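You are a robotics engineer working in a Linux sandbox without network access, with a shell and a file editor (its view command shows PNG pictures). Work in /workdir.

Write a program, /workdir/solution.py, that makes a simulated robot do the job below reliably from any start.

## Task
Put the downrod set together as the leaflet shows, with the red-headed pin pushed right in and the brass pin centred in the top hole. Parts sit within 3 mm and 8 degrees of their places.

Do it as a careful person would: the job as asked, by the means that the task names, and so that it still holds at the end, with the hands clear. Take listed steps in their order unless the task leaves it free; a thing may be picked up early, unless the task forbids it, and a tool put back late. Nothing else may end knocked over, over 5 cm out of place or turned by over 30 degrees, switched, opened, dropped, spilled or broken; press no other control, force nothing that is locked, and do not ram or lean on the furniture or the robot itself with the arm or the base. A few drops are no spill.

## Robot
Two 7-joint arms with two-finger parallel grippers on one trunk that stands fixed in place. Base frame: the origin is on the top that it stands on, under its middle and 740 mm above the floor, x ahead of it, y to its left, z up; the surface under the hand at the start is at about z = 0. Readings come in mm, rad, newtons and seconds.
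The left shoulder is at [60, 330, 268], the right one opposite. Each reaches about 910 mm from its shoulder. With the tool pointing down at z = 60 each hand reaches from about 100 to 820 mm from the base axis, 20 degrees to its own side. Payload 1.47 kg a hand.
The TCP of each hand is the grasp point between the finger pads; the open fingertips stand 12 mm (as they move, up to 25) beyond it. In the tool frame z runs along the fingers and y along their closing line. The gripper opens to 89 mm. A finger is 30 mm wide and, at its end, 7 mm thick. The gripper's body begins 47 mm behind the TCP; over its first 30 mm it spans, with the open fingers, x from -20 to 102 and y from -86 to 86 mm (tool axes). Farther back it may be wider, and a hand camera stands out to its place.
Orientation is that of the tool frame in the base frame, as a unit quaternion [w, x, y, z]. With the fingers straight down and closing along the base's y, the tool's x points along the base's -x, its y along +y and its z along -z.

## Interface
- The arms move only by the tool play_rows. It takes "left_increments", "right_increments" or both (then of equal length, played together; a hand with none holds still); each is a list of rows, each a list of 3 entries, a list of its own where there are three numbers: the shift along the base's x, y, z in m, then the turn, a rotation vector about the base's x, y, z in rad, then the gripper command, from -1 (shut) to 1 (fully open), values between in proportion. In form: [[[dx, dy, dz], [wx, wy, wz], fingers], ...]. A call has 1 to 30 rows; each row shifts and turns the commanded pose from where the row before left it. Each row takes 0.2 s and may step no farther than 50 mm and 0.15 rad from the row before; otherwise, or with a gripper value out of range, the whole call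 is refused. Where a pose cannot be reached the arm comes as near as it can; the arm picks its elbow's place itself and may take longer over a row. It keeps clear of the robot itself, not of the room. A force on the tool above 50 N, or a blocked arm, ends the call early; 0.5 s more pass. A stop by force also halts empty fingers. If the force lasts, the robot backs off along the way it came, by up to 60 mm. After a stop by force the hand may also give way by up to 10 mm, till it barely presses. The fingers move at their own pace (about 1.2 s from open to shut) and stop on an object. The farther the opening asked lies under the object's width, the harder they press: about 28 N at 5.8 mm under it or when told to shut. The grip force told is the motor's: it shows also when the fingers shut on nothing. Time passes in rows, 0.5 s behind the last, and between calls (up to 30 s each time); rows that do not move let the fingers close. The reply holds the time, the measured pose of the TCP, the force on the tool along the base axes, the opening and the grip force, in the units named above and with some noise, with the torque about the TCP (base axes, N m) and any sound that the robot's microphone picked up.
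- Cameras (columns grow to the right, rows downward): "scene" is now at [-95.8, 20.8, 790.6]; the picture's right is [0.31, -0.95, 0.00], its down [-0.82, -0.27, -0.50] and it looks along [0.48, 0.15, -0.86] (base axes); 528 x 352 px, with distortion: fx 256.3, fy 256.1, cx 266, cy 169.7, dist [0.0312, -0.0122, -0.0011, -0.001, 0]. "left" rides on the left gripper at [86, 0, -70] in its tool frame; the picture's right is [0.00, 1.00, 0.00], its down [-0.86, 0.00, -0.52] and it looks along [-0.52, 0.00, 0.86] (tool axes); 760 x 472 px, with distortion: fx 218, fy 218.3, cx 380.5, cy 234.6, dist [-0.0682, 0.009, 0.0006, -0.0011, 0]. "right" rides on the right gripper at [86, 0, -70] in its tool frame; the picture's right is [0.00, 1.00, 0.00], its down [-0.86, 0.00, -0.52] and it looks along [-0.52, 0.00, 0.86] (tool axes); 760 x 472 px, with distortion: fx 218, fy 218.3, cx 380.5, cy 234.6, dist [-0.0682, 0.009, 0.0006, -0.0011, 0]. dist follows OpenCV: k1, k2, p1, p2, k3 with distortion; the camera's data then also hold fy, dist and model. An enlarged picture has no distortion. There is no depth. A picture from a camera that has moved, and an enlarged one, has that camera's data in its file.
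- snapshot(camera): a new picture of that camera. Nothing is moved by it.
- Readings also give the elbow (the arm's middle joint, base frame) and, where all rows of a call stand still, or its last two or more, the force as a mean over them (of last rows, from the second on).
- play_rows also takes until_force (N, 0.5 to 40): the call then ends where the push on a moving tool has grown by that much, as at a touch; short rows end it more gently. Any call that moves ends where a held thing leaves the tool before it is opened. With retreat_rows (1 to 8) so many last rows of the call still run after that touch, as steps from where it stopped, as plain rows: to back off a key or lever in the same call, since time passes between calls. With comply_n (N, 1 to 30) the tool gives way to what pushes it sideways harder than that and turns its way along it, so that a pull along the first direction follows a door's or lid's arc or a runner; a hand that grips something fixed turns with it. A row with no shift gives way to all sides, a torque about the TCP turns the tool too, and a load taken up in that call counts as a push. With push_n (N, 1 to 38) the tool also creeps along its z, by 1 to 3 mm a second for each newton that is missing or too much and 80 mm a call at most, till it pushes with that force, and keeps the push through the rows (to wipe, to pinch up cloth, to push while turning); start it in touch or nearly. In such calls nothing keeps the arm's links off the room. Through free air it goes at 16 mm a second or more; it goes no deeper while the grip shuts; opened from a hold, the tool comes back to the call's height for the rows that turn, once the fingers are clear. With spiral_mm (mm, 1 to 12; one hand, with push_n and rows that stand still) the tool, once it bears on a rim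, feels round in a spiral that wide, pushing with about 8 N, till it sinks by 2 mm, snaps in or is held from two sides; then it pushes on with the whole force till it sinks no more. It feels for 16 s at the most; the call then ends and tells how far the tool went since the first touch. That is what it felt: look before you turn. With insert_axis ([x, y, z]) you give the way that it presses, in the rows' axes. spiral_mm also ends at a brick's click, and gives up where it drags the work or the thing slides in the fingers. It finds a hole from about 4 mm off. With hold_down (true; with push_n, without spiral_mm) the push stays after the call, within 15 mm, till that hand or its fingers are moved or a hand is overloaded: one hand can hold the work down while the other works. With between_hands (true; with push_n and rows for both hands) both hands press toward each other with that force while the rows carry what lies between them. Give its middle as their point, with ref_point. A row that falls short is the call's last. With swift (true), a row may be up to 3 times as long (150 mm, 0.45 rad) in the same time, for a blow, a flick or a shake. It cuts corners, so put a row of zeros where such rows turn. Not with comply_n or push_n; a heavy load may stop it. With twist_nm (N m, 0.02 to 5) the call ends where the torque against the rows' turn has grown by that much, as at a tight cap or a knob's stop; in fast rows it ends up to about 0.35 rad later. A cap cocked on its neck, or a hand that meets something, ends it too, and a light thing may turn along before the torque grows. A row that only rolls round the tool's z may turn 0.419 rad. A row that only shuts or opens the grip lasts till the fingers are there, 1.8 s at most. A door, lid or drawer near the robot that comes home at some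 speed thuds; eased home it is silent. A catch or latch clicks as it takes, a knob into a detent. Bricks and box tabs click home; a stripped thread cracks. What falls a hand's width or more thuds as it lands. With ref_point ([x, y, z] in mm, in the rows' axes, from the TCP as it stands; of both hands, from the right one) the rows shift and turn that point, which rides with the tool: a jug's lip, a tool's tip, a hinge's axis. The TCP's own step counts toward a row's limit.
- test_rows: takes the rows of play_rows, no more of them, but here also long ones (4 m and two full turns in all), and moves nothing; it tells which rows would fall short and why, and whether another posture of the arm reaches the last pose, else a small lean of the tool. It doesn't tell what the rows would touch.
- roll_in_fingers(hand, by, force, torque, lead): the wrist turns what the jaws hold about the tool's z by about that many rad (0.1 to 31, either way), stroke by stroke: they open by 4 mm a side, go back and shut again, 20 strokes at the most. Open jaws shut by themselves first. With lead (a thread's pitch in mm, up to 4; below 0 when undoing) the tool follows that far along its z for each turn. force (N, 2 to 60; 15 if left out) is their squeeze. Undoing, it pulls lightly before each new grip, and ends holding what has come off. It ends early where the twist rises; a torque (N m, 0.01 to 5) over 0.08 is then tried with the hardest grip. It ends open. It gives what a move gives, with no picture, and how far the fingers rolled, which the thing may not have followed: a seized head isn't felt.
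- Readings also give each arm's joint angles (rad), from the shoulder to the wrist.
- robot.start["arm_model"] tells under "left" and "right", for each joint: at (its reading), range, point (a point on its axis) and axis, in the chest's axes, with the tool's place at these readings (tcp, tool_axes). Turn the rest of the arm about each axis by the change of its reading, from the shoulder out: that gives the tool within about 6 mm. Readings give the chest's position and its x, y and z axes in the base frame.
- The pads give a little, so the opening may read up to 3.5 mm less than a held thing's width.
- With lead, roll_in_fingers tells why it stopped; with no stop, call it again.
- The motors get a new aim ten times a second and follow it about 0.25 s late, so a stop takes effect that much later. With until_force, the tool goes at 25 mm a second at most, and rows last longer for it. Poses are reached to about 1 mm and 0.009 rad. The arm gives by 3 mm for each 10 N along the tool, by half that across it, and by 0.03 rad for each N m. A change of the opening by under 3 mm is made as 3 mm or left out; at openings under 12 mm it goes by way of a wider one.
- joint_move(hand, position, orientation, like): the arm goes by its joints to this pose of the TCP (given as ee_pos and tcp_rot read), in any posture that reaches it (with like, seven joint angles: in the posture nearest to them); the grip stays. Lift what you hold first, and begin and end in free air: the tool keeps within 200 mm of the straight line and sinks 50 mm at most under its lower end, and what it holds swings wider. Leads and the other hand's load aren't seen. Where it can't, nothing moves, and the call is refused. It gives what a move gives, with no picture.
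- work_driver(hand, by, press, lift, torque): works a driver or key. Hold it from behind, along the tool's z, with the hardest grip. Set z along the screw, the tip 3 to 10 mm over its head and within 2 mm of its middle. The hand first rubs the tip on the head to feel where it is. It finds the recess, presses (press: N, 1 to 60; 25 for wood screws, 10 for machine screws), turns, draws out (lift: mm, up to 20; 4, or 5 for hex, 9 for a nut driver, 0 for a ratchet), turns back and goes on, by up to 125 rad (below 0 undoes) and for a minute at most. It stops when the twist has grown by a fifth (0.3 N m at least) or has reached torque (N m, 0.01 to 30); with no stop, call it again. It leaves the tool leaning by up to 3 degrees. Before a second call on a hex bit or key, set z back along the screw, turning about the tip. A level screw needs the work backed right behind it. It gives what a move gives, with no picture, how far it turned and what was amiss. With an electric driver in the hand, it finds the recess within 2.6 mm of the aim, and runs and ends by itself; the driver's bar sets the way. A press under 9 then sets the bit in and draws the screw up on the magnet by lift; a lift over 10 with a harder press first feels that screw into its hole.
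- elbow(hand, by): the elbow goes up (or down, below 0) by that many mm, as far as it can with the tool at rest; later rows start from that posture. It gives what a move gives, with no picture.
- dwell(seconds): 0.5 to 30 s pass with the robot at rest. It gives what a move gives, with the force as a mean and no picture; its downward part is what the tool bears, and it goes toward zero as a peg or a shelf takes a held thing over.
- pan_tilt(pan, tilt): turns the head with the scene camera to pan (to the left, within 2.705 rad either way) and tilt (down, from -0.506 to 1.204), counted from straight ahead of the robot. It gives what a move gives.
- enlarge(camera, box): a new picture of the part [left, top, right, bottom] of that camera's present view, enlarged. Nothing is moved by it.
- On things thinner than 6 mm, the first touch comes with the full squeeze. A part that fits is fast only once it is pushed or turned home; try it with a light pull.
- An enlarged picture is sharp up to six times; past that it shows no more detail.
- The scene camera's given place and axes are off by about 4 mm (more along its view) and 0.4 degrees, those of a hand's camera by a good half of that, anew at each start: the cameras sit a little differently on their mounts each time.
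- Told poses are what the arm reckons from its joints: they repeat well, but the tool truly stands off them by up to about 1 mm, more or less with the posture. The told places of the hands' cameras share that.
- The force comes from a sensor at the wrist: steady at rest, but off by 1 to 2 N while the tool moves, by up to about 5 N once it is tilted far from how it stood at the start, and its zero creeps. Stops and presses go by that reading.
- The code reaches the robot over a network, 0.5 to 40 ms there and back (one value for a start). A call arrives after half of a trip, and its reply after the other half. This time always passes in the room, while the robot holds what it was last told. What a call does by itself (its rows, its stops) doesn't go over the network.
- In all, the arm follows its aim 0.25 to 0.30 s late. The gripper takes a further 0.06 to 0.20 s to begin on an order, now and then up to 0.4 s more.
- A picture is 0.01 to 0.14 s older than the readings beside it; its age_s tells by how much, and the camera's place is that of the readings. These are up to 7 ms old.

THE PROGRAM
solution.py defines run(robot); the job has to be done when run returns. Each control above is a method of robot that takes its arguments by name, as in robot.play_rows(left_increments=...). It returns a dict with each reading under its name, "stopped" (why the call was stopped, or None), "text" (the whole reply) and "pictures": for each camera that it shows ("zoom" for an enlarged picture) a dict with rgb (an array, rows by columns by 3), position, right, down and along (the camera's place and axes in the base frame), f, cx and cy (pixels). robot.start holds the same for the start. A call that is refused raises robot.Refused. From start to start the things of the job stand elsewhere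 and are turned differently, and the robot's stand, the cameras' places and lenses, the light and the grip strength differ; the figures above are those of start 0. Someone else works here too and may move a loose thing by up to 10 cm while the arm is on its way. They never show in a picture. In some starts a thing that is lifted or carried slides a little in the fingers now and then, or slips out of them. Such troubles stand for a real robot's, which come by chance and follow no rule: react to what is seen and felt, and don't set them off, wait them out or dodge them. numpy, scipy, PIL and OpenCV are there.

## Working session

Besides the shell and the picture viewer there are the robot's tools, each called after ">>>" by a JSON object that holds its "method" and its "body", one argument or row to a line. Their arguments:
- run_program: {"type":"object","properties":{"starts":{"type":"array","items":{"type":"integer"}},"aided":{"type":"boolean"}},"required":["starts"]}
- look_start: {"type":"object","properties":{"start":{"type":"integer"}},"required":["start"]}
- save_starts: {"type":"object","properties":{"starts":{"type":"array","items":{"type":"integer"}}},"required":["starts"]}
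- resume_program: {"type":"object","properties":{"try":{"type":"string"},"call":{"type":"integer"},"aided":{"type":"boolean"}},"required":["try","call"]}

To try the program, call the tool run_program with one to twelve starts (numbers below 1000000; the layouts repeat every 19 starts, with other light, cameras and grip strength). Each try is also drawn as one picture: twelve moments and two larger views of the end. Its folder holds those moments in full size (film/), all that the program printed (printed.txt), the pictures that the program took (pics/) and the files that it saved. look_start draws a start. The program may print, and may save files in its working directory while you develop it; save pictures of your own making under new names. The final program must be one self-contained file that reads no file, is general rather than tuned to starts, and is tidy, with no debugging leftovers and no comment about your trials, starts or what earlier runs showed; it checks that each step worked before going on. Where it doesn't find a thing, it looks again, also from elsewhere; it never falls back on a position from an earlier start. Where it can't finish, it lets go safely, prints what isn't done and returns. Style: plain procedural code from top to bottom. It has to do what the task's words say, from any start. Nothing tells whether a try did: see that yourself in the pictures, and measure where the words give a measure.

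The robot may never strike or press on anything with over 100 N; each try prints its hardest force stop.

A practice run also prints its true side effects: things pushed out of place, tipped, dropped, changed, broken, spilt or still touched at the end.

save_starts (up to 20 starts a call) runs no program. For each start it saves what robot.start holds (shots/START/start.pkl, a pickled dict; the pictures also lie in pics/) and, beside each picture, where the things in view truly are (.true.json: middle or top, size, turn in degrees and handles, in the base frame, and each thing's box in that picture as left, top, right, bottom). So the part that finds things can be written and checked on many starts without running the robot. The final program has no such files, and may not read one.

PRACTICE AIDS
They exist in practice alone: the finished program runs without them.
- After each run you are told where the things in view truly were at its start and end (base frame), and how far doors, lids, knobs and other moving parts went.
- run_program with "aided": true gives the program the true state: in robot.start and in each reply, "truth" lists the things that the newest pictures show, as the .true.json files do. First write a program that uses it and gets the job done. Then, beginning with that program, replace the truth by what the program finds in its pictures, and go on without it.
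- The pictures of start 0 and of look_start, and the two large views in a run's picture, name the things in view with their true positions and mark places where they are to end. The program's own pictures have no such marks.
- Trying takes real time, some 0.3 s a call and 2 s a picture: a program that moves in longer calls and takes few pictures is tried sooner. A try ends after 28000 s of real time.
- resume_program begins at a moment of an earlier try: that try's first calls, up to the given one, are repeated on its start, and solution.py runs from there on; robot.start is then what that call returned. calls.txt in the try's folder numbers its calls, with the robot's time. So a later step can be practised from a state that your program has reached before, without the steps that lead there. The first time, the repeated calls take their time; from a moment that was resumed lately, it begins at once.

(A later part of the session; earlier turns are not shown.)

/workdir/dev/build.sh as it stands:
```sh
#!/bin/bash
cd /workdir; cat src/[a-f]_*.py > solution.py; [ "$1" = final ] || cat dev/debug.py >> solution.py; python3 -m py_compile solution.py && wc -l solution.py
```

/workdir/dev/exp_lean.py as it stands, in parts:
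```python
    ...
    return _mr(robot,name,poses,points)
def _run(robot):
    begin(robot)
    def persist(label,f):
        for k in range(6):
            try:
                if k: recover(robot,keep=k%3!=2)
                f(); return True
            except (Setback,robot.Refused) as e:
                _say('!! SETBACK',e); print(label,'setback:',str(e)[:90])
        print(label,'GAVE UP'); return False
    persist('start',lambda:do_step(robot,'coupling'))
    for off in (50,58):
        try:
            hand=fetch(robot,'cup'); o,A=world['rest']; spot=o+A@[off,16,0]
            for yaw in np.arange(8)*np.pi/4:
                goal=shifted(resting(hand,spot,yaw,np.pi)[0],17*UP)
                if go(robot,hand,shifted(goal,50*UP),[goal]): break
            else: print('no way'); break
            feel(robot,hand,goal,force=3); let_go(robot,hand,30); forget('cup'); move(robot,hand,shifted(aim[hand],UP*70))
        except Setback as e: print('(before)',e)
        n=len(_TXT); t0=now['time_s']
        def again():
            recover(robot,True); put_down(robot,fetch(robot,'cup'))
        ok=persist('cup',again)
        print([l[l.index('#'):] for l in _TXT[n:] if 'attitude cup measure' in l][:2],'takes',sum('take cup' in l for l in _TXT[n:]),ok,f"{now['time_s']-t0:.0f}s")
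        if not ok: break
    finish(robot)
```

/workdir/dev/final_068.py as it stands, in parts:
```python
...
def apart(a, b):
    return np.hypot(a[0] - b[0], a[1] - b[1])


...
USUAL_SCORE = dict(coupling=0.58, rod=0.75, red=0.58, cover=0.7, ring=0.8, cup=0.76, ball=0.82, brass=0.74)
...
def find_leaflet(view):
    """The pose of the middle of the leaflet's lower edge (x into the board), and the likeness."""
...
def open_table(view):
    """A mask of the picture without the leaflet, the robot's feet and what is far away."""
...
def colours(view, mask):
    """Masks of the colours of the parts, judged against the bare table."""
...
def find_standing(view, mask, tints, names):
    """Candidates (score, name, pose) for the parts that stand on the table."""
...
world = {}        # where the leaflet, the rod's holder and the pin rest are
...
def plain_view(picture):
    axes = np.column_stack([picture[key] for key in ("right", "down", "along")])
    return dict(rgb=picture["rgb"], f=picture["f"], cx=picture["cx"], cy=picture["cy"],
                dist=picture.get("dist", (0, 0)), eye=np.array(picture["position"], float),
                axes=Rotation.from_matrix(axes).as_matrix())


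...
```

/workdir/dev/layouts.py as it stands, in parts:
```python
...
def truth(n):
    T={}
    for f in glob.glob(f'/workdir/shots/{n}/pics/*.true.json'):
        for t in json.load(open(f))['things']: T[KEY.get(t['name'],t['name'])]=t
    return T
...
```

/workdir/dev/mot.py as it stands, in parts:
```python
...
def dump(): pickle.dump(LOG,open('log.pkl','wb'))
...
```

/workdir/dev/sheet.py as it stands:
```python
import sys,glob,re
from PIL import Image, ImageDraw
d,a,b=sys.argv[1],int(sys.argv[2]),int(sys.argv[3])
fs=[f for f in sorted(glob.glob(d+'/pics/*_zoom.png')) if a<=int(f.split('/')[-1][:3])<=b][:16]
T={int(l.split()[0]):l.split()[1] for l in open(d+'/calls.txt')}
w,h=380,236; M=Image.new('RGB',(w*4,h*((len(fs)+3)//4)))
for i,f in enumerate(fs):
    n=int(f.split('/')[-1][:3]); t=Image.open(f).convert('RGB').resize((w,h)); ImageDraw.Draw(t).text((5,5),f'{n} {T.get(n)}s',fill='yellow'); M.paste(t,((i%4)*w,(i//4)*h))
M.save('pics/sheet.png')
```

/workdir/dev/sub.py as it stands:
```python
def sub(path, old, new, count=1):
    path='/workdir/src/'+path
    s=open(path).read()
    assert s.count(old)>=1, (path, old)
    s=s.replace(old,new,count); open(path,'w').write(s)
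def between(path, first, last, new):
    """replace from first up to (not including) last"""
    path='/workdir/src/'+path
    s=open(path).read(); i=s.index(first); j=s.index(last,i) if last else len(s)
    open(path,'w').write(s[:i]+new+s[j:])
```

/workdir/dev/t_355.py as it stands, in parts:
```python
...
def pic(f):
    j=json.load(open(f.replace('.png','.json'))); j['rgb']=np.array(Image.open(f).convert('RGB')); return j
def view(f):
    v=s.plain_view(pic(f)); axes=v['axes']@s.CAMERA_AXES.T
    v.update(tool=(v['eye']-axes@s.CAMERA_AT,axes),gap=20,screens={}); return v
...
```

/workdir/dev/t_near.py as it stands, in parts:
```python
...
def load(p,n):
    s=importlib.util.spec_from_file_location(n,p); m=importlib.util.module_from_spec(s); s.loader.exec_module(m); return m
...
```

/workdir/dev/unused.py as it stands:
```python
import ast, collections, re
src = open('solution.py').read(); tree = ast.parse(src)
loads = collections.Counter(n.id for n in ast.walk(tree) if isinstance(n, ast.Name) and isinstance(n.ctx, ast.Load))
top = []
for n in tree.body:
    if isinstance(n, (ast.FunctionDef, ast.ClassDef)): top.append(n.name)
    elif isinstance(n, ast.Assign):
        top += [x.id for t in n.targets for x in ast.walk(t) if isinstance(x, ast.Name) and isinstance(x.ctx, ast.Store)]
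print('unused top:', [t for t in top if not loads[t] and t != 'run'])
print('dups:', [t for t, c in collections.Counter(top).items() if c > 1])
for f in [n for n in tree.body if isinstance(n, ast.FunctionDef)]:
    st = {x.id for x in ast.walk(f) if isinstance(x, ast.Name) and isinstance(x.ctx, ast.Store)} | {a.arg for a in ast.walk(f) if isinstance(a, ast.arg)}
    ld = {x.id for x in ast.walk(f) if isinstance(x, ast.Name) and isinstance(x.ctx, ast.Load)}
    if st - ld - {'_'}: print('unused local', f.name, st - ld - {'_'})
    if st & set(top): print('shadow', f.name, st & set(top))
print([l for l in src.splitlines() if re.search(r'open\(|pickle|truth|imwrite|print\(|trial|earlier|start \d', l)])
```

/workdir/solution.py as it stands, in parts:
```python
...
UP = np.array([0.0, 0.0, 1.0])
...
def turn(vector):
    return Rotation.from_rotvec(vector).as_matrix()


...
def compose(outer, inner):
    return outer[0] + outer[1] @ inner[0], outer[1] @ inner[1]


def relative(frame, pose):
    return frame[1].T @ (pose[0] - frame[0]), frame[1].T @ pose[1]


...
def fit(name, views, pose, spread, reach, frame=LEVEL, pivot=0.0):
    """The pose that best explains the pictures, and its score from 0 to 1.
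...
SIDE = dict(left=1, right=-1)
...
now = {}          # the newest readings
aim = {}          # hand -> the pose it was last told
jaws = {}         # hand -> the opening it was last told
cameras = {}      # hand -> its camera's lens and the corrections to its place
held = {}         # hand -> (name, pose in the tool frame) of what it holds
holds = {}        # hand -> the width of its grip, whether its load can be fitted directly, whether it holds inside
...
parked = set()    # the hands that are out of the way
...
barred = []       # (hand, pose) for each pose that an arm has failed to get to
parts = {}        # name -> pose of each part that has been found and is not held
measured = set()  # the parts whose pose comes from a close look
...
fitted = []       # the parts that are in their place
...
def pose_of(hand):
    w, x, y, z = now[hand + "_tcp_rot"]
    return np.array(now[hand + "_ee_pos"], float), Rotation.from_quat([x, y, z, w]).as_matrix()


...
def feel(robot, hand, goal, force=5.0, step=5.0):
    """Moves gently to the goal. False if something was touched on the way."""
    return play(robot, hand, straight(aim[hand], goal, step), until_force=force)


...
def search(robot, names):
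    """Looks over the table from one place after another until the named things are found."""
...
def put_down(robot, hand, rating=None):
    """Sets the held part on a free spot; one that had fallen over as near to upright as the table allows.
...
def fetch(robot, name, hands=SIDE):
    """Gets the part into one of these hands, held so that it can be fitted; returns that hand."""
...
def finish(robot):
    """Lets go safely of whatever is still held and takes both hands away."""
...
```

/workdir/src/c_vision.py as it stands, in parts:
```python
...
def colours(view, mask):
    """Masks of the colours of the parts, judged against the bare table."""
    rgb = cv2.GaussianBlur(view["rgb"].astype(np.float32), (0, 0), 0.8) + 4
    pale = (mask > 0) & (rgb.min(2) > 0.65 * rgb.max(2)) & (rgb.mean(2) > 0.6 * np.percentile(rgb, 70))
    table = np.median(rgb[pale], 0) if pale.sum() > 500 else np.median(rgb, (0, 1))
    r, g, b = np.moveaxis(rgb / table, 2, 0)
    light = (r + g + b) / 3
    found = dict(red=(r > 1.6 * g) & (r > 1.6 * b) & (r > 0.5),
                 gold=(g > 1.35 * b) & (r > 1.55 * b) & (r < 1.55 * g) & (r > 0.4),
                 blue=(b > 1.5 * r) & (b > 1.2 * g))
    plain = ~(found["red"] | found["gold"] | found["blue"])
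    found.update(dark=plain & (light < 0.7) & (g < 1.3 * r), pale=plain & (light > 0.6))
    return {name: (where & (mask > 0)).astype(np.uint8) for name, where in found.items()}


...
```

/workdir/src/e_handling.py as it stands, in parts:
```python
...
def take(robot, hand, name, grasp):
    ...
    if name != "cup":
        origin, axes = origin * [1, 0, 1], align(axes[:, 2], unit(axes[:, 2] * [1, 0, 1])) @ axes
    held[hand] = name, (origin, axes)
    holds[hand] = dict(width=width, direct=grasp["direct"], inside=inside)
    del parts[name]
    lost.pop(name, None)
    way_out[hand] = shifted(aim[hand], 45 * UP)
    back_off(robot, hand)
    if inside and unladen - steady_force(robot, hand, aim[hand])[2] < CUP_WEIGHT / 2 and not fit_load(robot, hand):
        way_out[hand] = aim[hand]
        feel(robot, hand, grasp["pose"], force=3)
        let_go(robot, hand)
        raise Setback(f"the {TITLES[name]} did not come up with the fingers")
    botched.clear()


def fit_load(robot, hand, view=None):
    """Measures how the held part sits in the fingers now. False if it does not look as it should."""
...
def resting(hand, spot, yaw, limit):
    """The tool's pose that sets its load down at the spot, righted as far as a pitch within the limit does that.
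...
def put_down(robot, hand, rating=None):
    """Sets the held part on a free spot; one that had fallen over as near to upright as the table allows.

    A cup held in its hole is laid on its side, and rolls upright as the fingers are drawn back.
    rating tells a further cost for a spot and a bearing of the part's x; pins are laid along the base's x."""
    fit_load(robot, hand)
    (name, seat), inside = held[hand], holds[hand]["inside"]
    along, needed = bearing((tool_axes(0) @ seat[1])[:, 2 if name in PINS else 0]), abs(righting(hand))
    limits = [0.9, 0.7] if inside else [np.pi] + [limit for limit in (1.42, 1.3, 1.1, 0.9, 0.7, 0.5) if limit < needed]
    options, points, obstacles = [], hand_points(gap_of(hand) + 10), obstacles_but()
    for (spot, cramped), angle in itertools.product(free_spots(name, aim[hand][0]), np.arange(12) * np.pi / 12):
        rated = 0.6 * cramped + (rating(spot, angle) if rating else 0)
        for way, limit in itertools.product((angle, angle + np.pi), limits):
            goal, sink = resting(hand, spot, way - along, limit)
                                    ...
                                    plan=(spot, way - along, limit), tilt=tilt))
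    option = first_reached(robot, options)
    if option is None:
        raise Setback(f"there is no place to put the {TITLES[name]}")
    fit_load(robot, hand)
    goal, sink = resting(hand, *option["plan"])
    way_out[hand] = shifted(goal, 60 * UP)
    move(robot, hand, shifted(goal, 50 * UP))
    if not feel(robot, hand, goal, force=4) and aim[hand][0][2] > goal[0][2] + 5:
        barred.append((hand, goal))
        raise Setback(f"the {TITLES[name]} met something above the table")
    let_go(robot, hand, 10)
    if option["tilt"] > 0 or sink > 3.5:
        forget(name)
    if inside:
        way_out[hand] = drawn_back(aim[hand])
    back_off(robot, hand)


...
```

View /workdir/pics/s368.png

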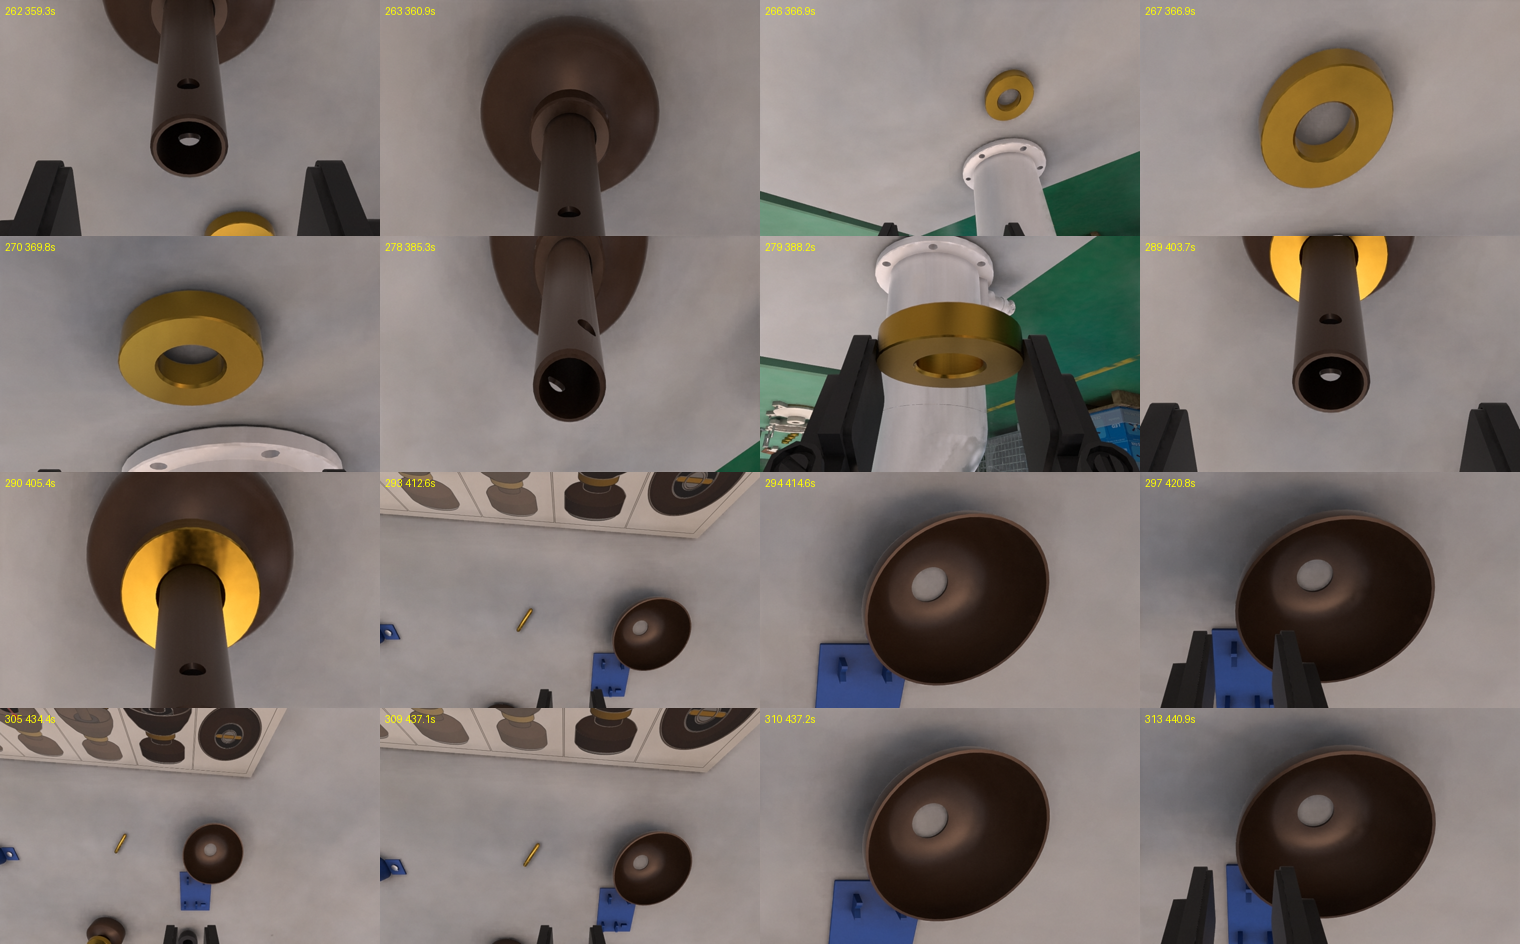

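View /workdir/pics/s360.png

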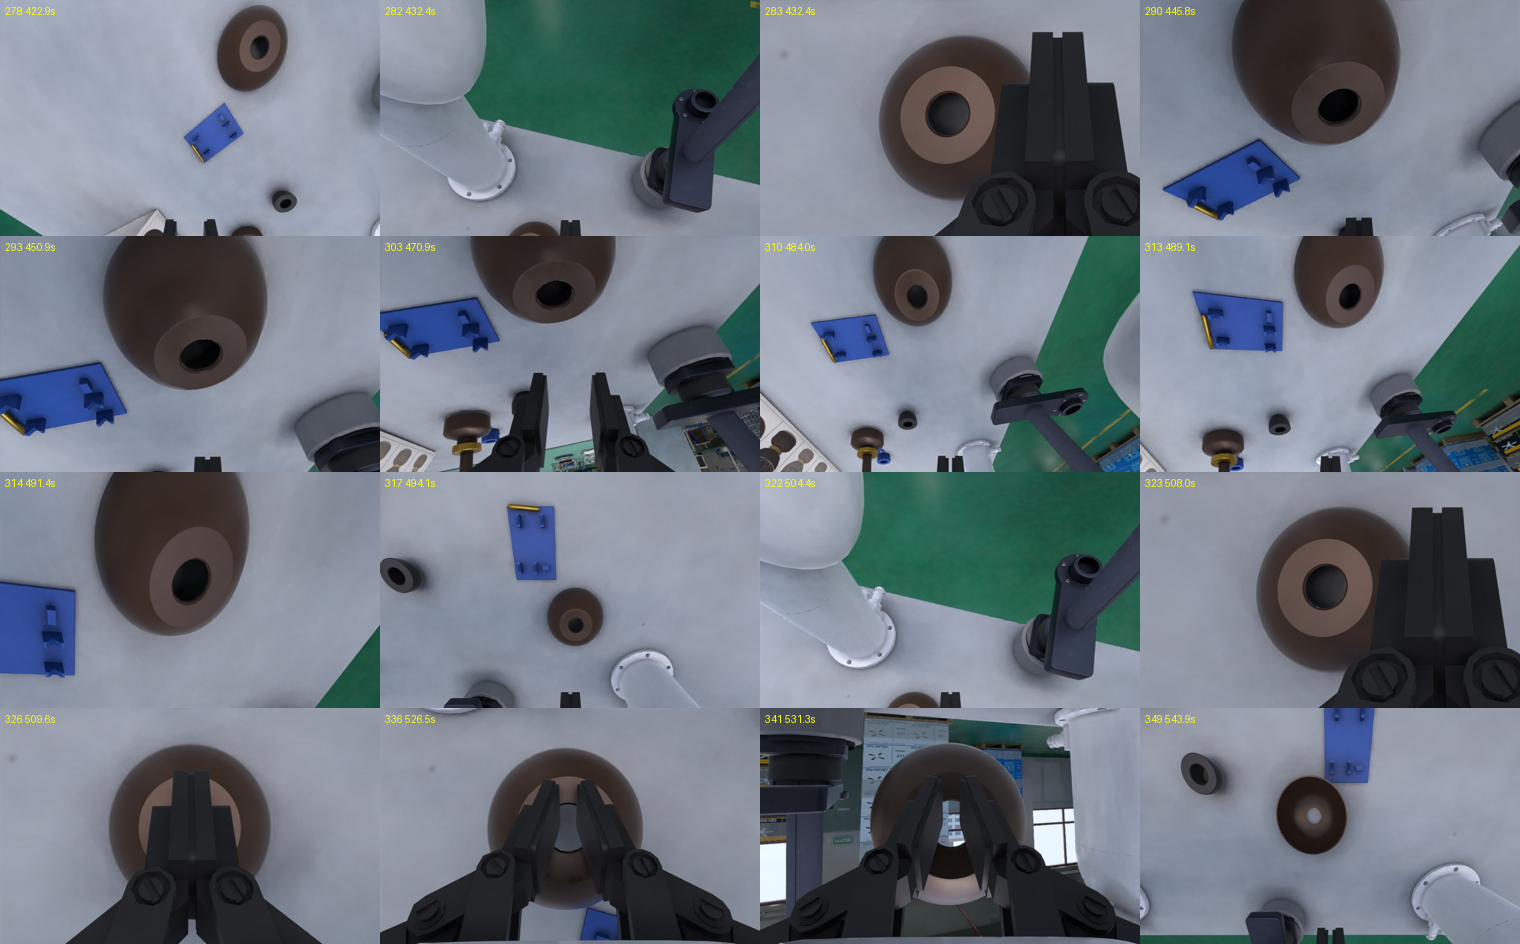

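```bash
cd /workdir && python3 dev/sheet.py runs/069_start368 218 252 && cp pics/sheet.png pics/s368.png && python3 dev/sheet.py runs/069_start367 184 234 && cp pics/sheet.png pics/s367.png;  python3 dev/sheet.py runs/069_start367 296 347 && cp pics/sheet.png pics/s367b.png
```

```text
(no output)
```

View /workdir/pics/s368.png

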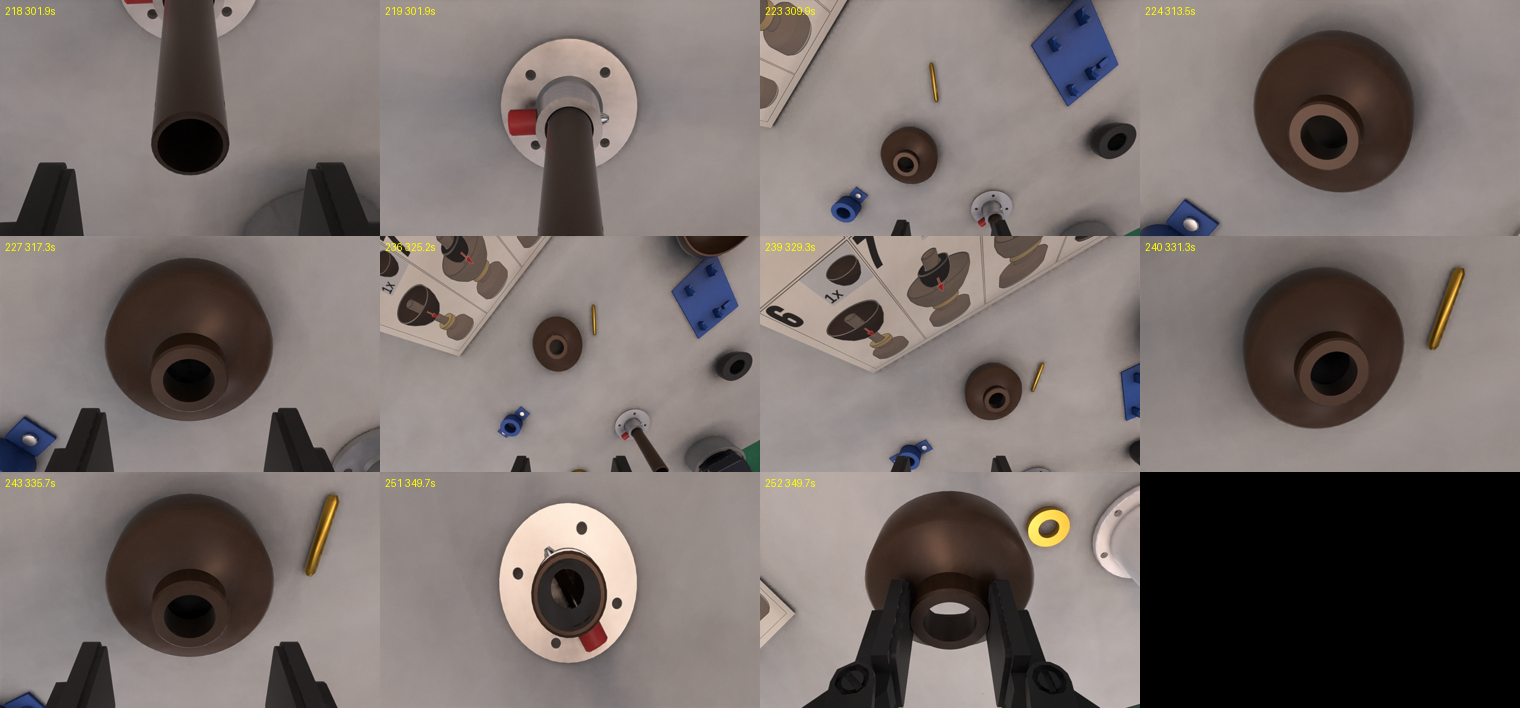

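View /workdir/pics/s367.png

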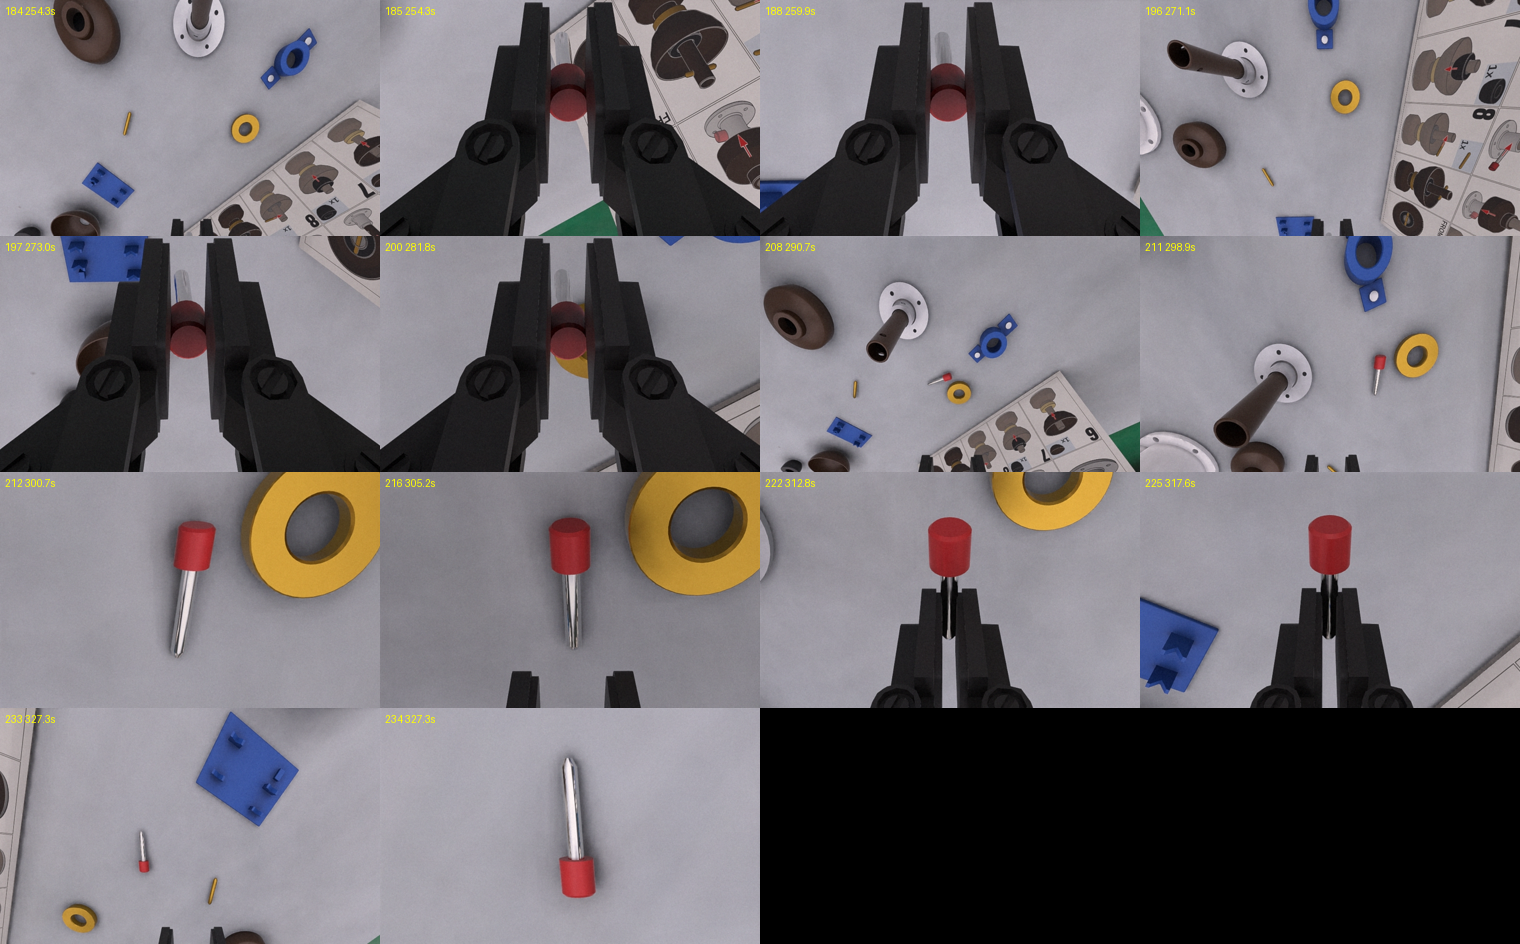

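View /workdir/pics/s367b.png

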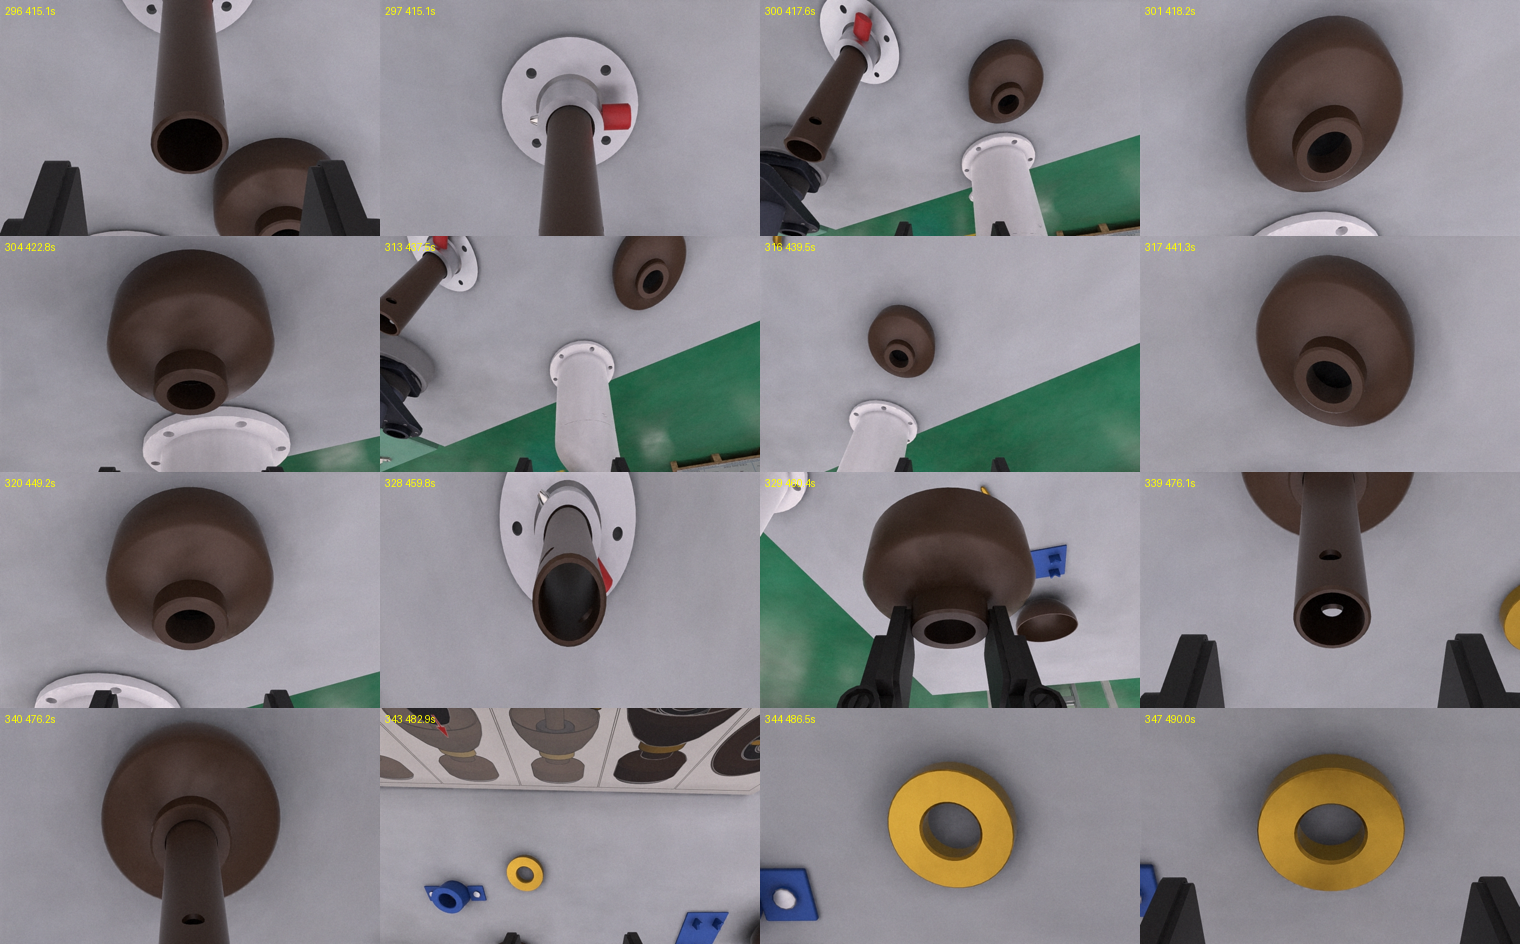

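```bash
cd /workdir && python3 dev/sheet.py runs/069_start367 153 185 && sed -n 150,205p runs/069_start367/calls.txt | tr '\n' ';'
```

```text
150 214.1 s play_rows;151 215.7 s play_rows;152 217.1 s play_rows;153 218.5 s play_rows;154 218.5 s test_rows;155 221.1 s play_rows;156 221.1 s enlarge;157 222.0 s enlarge;158 222.3 s test_rows;159 224.9 s play_rows;160 224.9 s enlarge;161 226.3 s play_rows;162 228.0 s play_rows;163 229.3 s play_rows;164 230.7 s play_rows;165 230.7 s test_rows;166 233.3 s play_rows;167 233.3 s enlarge;168 234.0 s enlarge;169 234.4 s test_rows;170 237.1 s play_rows;171 237.1 s enlarge;172 238.9 s play_rows;173 240.9 s play_rows;174 242.9 s play_rows;175 244.4 s play_rows;176 244.5 s test_rows;177 246.8 s play_rows;178 246.8 s enlarge;179 248.2 s test_rows;180 251.2 s play_rows;181 251.2 s enlarge;182 251.8 s enlarge;183 252.3 s test_rows;184 254.3 s play_rows;185 254.3 s enlarge;186 255.9 s play_rows;187 258.6 s play_rows;188 259.9 s play_rows;189 261.9 s play_rows;190 263.4 s play_rows;191 263.4 s enlarge;192 263.6 s test_rows;193 266.6 s play_rows;194 266.6 s enlarge;195 267.9 s play_rows;196 271.1 s play_rows;197 273.0 s play_rows;198 275.0 s play_rows;199 275.5 s test_rows;200 281.8 s play_rows;201 281.8 s enlarge;202 282.4 s enlarge;203 282.8 s test_rows;204 284.6 s play_rows;205 284.6 s enlarge;
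```

View /workdir/pics/sheet.png

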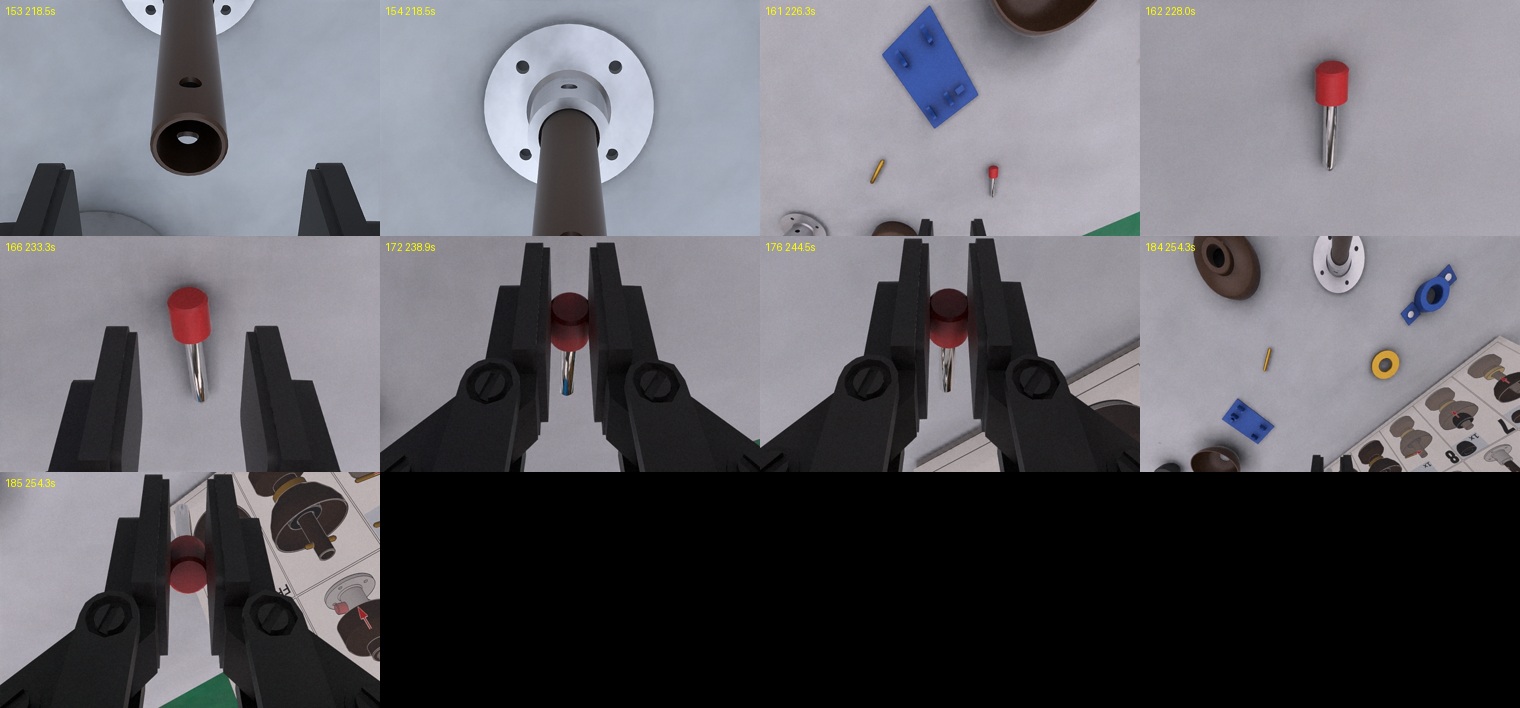

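```bash
cd /workdir && nproc; ls shots | tr '\n' ' '; cat > dev/t_warm.py <<'E'
import os
os.environ['OMP_NUM_THREADS']='1'; os.environ['OPENBLAS_NUM_THREADS']='1'
import sys,json,glob,pickle
sys.argv=[sys.argv[0],'/workdir/dev/final_068.py']
sys.path.insert(0,'/workdir/dev')
from t_355 import *
from layouts import truth
import multiprocessing as mp
cv2.setNumThreads(1)
def ratios(view,mask):
    rgb=cv2.GaussianBlur(view["rgb"].astype(np.float32),(0,0),0.8)+4
    pale=(mask>0)&(rgb.min(2)>0.65*rgb.max(2))&(rgb.mean(2)>0.6*np.percentile(rgb,70))
    table=np.median(rgb[pale],0) if pale.sum()>500 else np.median(rgb,(0,1))
    return np.moveaxis(rgb/table,2,0)
def job(d):
    n=int(d.split('start')[1]); T=truth(n%19); fs=sorted(glob.glob(d+'/pics/*_zoom.png'))
    if len(fs)<3: return []
    s.world['leaflet'],sc=s.find_leaflet(s.plain_view(pic(fs[0])))
    p=pic(fs[1])
    if sc<0.6 or abs(p['position'][2]-450)>5: return []
    v=view(fs[1]); m=s.open_table(v); t=s.colours(v,m); r,g,b=ratios(v,m); out=[]
    plain=(m>0)&~(t['red']|t['gold']|t['blue']).astype(bool)
    for k in (9,1.2,1.12):
        tt=dict(t,dark=(t['dark']|(plain&(r>k*b)&(r>(1+(k-1)*0.6)*g))).astype(np.uint8))
        for c,name,pose in s.find_standing(v,m,tt,['rod','cover','cup','ball']):
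            near=min(T,key=lambda q:s.apart(pose[0],np.array(T[q]['centre'])))
            e=s.apart(pose[0],np.array(T[name]['centre'])); far=s.apart(pose[0],np.array(T[near]['centre']))
            out.append((n,k,name,c/s.USUAL_SCORE[name],'true' if e<12 else near if far<45 else 'nothing'))
    return out
if __name__=='__main__':
    seen={}
    for d in sorted(glob.glob('/workdir/runs/0[3-6]*_start*')):
        if int(d.split('/')[-1][:3]) not in (54,55,56,60,61,63,64,65,66,67): seen[d.split('start')[1]]=d
    with mp.Pool(os.cpu_count()) as P: R=sum(P.map(job,list(seen.values()),1),[])
    pickle.dump(R,open('/workdir/dev/warm.pkl','wb')); print(len({r[0] for r in R}),'starts')
    for name in('rod','cover','cup','ball'):
        for k in(9,1.2,1.12):
            tr={}
            for r in R:
                if r[1:3]==(k,name) and r[4]=='true': tr[r[0]]=max(tr.get(r[0],0),r[3])
            x=np.array(list(tr.values())); fa=sorted([(round(float(r[3]),2),r[4],r[0]) for r in R if r[1:3]==(k,name) and r[4]!='true'])[-4:]
            print(name,k,len(x),'true pct',np.percentile(x,[0,2,5,10,50]).round(2),'under',(x<0.78).sum(),'false',fa)
E
time timeout 570 python3 dev/t_warm.py
```

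```text
2
0 1 10 11 12 13 14 15 16 17 18 2 3 4 5 6 7 8 9 139 starts
rod 9 44 true pct [0.86 0.86 0.9  0.95 1.  ] under 0 false [(0.99, 'cover', 197), (0.99, 'cover', 200), (0.99, 'cover', 352), (0.99, 'cover', 368)]
rod 1.2 44 true pct [0.86 0.86 0.9  0.95 1.  ] under 0 false [(0.99, 'cover', 197), (0.99, 'cover', 200), (0.99, 'cover', 352), (0.99, 'cover', 368)]
rod 1.12 44 true pct [0.86 0.86 0.9  0.95 1.  ] under 0 false [(0.99, 'cover', 197), (0.99, 'cover', 200), (0.99, 'cover', 352), (0.99, 'cover', 368)]
cover 9 123 true pct [0.58 0.62 0.75 0.9  1.01] under 7 false [(0.76, 'cup', 323), (0.77, 'cup', 304), (0.78, 'cup', 114), (0.78, 'cup', 342)]
cover 1.2 124 true pct [0.58 0.62 0.9  0.93 1.02] under 5 false [(0.76, 'cup', 323), (0.77, 'cup', 304), (0.78, 'cup', 114), (0.78, 'cup', 342)]
cover 1.12 124 true pct [0.58 0.62 0.92 0.95 1.03] under 5 false [(0.76, 'cup', 323), (0.77, 'cup', 304), (0.78, 'cup', 114), (0.78, 'cup', 342)]
cup 9 110 true pct [0.78 0.86 0.9  0.93 1.11] under 1 false [(0.47, 'cover', 356), (0.48, 'cover', 204), (0.49, 'cup', 336), (0.5, 'cover', 109)]
cup 1.2 110 true pct [0.78 0.86 0.9  0.93 1.11] under 1 false [(0.47, 'cover', 356), (0.48, 'cover', 204), (0.49, 'cup', 336), (0.5, 'cover', 109)]
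cup 1.12 110 true pct [0.78 0.86 0.9  0.93 1.11] under 1 false [(0.47, 'cover', 356), (0.48, 'cover', 204), (0.49, 'cup', 336), (0.5, 'cover', 109)]
ball 9 120 true pct [0.73 0.81 0.84 0.9  0.96] under 2 false [(0.76, 'cup', 323), (0.76, 'cup', 358), (0.77, 'cover', 777777), (0.78, 'cover', 87)]
ball 1.2 120 true pct [0.73 0.81 0.84 0.9  0.96] under 2 false [(0.76, 'cup', 323), (0.76, 'cup', 358), (0.77, 'cover', 777777), (0.78, 'cover', 87)]
ball 1.12 120 true pct [0.73 0.81 0.84 0.9  0.96] under 2 false [(0.76, 'cup', 323), (0.76, 'cup', 358), (0.77, 'cover', 777777), (0.78, 'cover', 87)]
real	2m40.831s
user	4m57.576s
sys	0m17.643s
```

```bash
cd /workdir && PYTHONPATH=dev:$PYTHONPATH python3 - <<'E'
from sub import *
sub('c_vision.py', '''    found.update(dark=plain & (light < 0.7) & (g < 1.3 * r), pale=plain & (light > 0.6))
''', '''    glossy_brown = (r > 1.12 * b) & (r > 1.07 * g)
    found.update(dark=plain & ((light < 0.7) & (g < 1.3 * r) | glossy_brown), pale=plain & (light > 0.6))
''')
sub('e_handling.py', '''    fit_load(robot, hand)
    goal, sink = resting(hand, *option["plan"])
''', '''    seat_known = fit_load(robot, hand)
    goal, sink = resting(hand, *option["plan"])
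''')
sub('e_handling.py', '''    if not feel(robot, hand, goal, force=4) and aim[hand][0][2] > goal[0][2] + 5:
        barred.append((hand, goal))
''', '''    early = not feel(robot, hand, goal, force=4) and aim[hand][0][2] > goal[0][2] + 5
    if early and seat_known:
        barred.append((hand, goal))
''')
sub('e_handling.py', '''    if option["tilt"] > 0 or sink > 3.5:
''', '''    if early or option["tilt"] > 0 or sink > 3.5:
''')
sub('e_handling.py', '''    A cup held in its hole is laid on its side, and rolls upright as the fingers are drawn back.
''', '''    A cup held in its hole is laid on its side, and rolls upright as the fingers are drawn back.
    A part that has swung round in the fingers is let go where it first touches.
''')
E
dev/build.sh final && python3 dev/unused.py | head -2; awk 'length>120' solution.py; diff dev/final_068.py solution.py; cp solution.py dev/final_070.py; cp -r src src_bak_070
cat > dev/t_367.py <<'E'
import sys; sys.argv=[sys.argv[0],'/workdir/solution.py']; sys.path.insert(0,'/workdir/dev')
from t_355 import *
# does the picture check tell the swung pin from the pin as taken?
d='runs/069_start367/pics/'
def hv(n):
    v=view(d+f'{n}_zoom.png'); return v
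print([ (n, pic(d+f'{n}_zoom.png')['f']) for n in (172,176,185,188,197,200)])
E
python3 dev/t_367.py
```

```text
2135 solution.py
unused top: []
dups: []
498c498,499
<     found.update(dark=plain & (light < 0.7) & (g < 1.3 * r), pale=plain & (light > 0.6))
---
>     glossy_brown = (r > 1.12 * b) & (r > 1.07 * g)
>     found.update(dark=plain & ((light < 0.7) & (g < 1.3 * r) | glossy_brown), pale=plain & (light > 0.6))
1574a1576
>     A part that has swung round in the fingers is let go where it first touches.
1596c1598
<     fit_load(robot, hand)
---
>     seat_known = fit_load(robot, hand)
1600c1602,1603
<     if not feel(robot, hand, goal, force=4) and aim[hand][0][2] > goal[0][2] + 5:
---
>     early = not feel(robot, hand, goal, force=4) and aim[hand][0][2] > goal[0][2] + 5
>     if early and seat_known:
1604c1607
<     if option["tilt"] > 0 or sink > 3.5:
---
>     if early or option["tilt"] > 0 or sink > 3.5:
[(172, 834.1), (176, 839.8), (185, 841.7), (188, 841.7), (197, 841.7), (200, 841.7)]
```

>>> {"method": "run_program", "body": {
  "starts": [355,367]
}}

```text
start 355: the program ran to its end; ended at 488 s after 364 calls; force stops 0; side effects: none; picture: runs/070_start355/film.png
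truly, at the start (base frame, mm): motor coupling middle [353.0, -120.0, 18.0], turned -72.0 degrees; short downrod middle [370.0, 155.0, 73.0], turned -60.0 degrees; red-headed pin middle [188.0, -163.0, 5.0], turned 27.0 degrees; coupling cover middle [283.0, 61.0, 23.0], turned -179.0 degrees; trim ring middle [138.0, 82.0, 6.0], turned 71.0 degrees; ceiling cup middle [222.0, -397.0, 23.0], turned -82.0 degrees; hanger ball middle [233.0, -89.0, 15.0], turned 157.0 degrees; brass pin middle [429.0, -201.0, 3.0], turned 5.0 degrees; downrod leaflet middle [598.0, -75.0, 133.0], turned -84.0 degrees
truly, at the end (base frame, mm): motor coupling middle [362.0, -69.0, 18.0], turned -89.0 degrees; short downrod middle [362.0, -69.0, 78.0], turned -88.0 degrees; coupling cover middle [362.0, -69.0, 29.0], turned 163.0 degrees; trim ring middle [362.0, -69.0, 58.0], turned 88.0 degrees; ceiling cup middle [362.0, -69.0, 86.0], turned -112.0 degrees; hanger ball middle [362.0, -68.0, 81.0], turned 127.0 degrees; brass pin middle [362.0, -68.0, 133.0], turned 91.0 degrees
The downrod set is together.

start 367: the program ran to its end; ended at 662 s after 460 calls; force stops 0; side effects: none; picture: runs/070_start367/film.png
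truly, at the start (base frame, mm): motor coupling middle [439.0, -144.0, 18.0], turned 145.0 degrees; short downrod middle [223.0, 18.0, 73.0], turned -15.0 degrees; red-headed pin middle [322.0, -409.0, 5.0], turned 17.0 degrees; coupling cover middle [184.0, -272.0, 23.0], turned -127.0 degrees; trim ring middle [320.0, -35.0, 6.0], turned -58.0 degrees; ceiling cup middle [525.0, -385.0, 23.0], turned 124.0 degrees; hanger ball middle [557.0, -522.0, 15.0], turned 147.0 degrees; brass pin middle [310.0, -244.0, 3.0], turned 155.0 degrees; downrod leaflet middle [491.0, 63.0, 133.0], turned -46.0 degrees
truly, at the end (base frame, mm): motor coupling middle [178.0, -120.0, 18.0], turned 164.0 degrees; short downrod middle [179.0, -120.0, 78.0], turned -16.0 degrees; red-headed pin middle [183.0, -122.0, 22.0], turned -16.0 degrees; coupling cover middle [179.0, -120.0, 29.0], turned -46.0 degrees; trim ring middle [179.0, -121.0, 58.0], turned 43.0 degrees; ceiling cup middle [179.0, -120.0, 86.0], turned -85.0 degrees; hanger ball middle [179.0, -120.0, 81.0], turned -165.0 degrees; brass pin middle [178.0, -120.0, 133.0], turned 164.0 degrees; downrod leaflet middle [491.0, 63.0, 133.0], turned -46.0 degrees
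hanger ball: the hanger ball slipped out of the fingers
brass pin: the brass pin slipped out of the fingers
brass pin: the brass pin slipped out of the fingers
The downrod set is together.
```

```bash
cd /workdir && cat > dev/t_367.py <<'E'
import sys; sys.argv=[sys.argv[0],'/workdir/solution.py']; sys.path.insert(0,'/workdir/dev')
from t_355 import *
d='runs/069_start367/pics/'
s.cameras['right']=dict(known=True)
def hv(n):
    v=view(d+f'{n}_zoom.png'); v['gap']=13; v['screens']={'red':s.compose(v['tool'],s.held['right'][1])}; return v
best=None
for x in(-34,-44,-54):
    s.held['right']=('red',(np.array([x,0,20.3]),s.turn([0,np.pi/2,0]))); v=hv(176)
    p,sc=s.fit('red',[v],s.compose(v['tool'],s.held['right'][1]),[3,3,3,0.02,0.1,0.05],8,v['tool'][1],44); print(x,round(sc,2))
    if best is None or sc>best[0]: best=sc,s.relative(v['tool'],p)
print(best[1][0].round(1),best[1][1][:,2].round(2))
for n in(172,176,185,188,197,200):
    s.held['right']=('red',best[1]); print(n,s.fit_load(None,'right',hv(n)))
E
python3 dev/t_367.py; sed -n 160,181p runs/069_start367/calls.txt | tr '\n' ';'; python3 -c "
import json
for n in (172,176,184,185,188,196): print(n,json.load(open(f'/workdir/runs/069_start367/pics/{n}_zoom.json'))['position'])"; awk '{c[$4]++} END{for(k in c)print k,c[k]}' runs/069_start367/calls.txt; grep enlarge runs/069_start367/calls.txt | awk '{print NR":"$1}' | sed -n 30,42p | tr '\n' ' '; ls runs/069_start367/pics | grep zoom.png | awk '{print NR":"substr($1,1,3)}' | sed -n 30,42p | tr '\n' ' '
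```

```text
-34 0.26
-44 0.4
-54 0.46
[-56.    3.   22.8] [ 1.   -0.02 -0.04]
172 True
176 True
185 False
188 False
197 False
200 False
160 224.9 s enlarge;161 226.3 s play_rows;162 228.0 s play_rows;163 229.3 s play_rows;164 230.7 s play_rows;165 230.7 s test_rows;166 233.3 s play_rows;167 233.3 s enlarge;168 234.0 s enlarge;169 234.4 s test_rows;170 237.1 s play_rows;171 237.1 s enlarge;172 238.9 s play_rows;173 240.9 s play_rows;174 242.9 s play_rows;175 244.4 s play_rows;176 244.5 s test_rows;177 246.8 s play_rows;178 246.8 s enlarge;179 248.2 s test_rows;180 251.2 s play_rows;181 251.2 s enlarge;172 [436.4, -386.4, 142.1]
176 [265.0, -130.3, 154.5]
184 [263.9, -131.4, 351.1]
185 [263.8, -131.5, 350.9]
188 [298.7, -48.1, 153.8]
196 [300.0, -48.7, 352.3]
pan_tilt 1
elbow 19
test_rows 71
enlarge 109
play_rows 238
30:135 31:136 32:140 33:145 34:149 35:156 36:157 37:160 38:167 39:168 40:171 41:178 42:181 30:161 31:162 32:166 33:172 34:176 35:184 36:185 37:188 38:196 39:197 40:200 41:208 42:211 
```

```bash
cd /workdir && python3 - <<'E'
import sys; sys.argv=['x','/workdir/solution.py']; sys.path.insert(0,'/workdir/dev')
from t_355 import *
p,sc=s.find_leaflet(s.plain_view(pic('runs/069_start367/pics/008_zoom.png')))
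open('dev/tail367.py','w').write(f'''
def _run(robot):
    now.update(robot.dwell(seconds=0.5))
    for h in SIDE:
        aim[h],jaws[h]=pose_of(h),20.
        cameras[h]=dict(lens=plain_view(robot.snapshot(camera=h)['pictures'][h]),known=True,tilt=np.zeros(3),shift=np.zeros(3),mount=np.zeros(6))
    jaws['right']=0.; parked.add('left'); world['leaflet']=np.array({p[0].tolist()}),np.array({p[1].tolist()})
    o=np.array([181.,-119,0.]); A=turn(UP*np.radians(162)); parts.update(coupling=(o,A),rod=(o+5*UP,A)); fitted.extend(['coupling','rod']); measured.add('coupling')
    world['holder']=np.array([223.,18,0])
    held['right']='red',(np.array([-56,0,22.]),turn([0,np.pi/2,0])); holds['right']=dict(width=now['right_grip_width'],direct=False,inside=False)
    search(robot,['cover','ring','cup','ball','brass','rest'])
    put_down(robot,'right'); print('put down; lost',lost,'held',list(held))
    h=fetch(robot,'red'); print('fetched',h,holds[h]); put_down(robot,h); finish(robot)
''')
E
dev/build.sh && cat dev/tail367.py >> solution.py
```

```text
2221 solution.py
```

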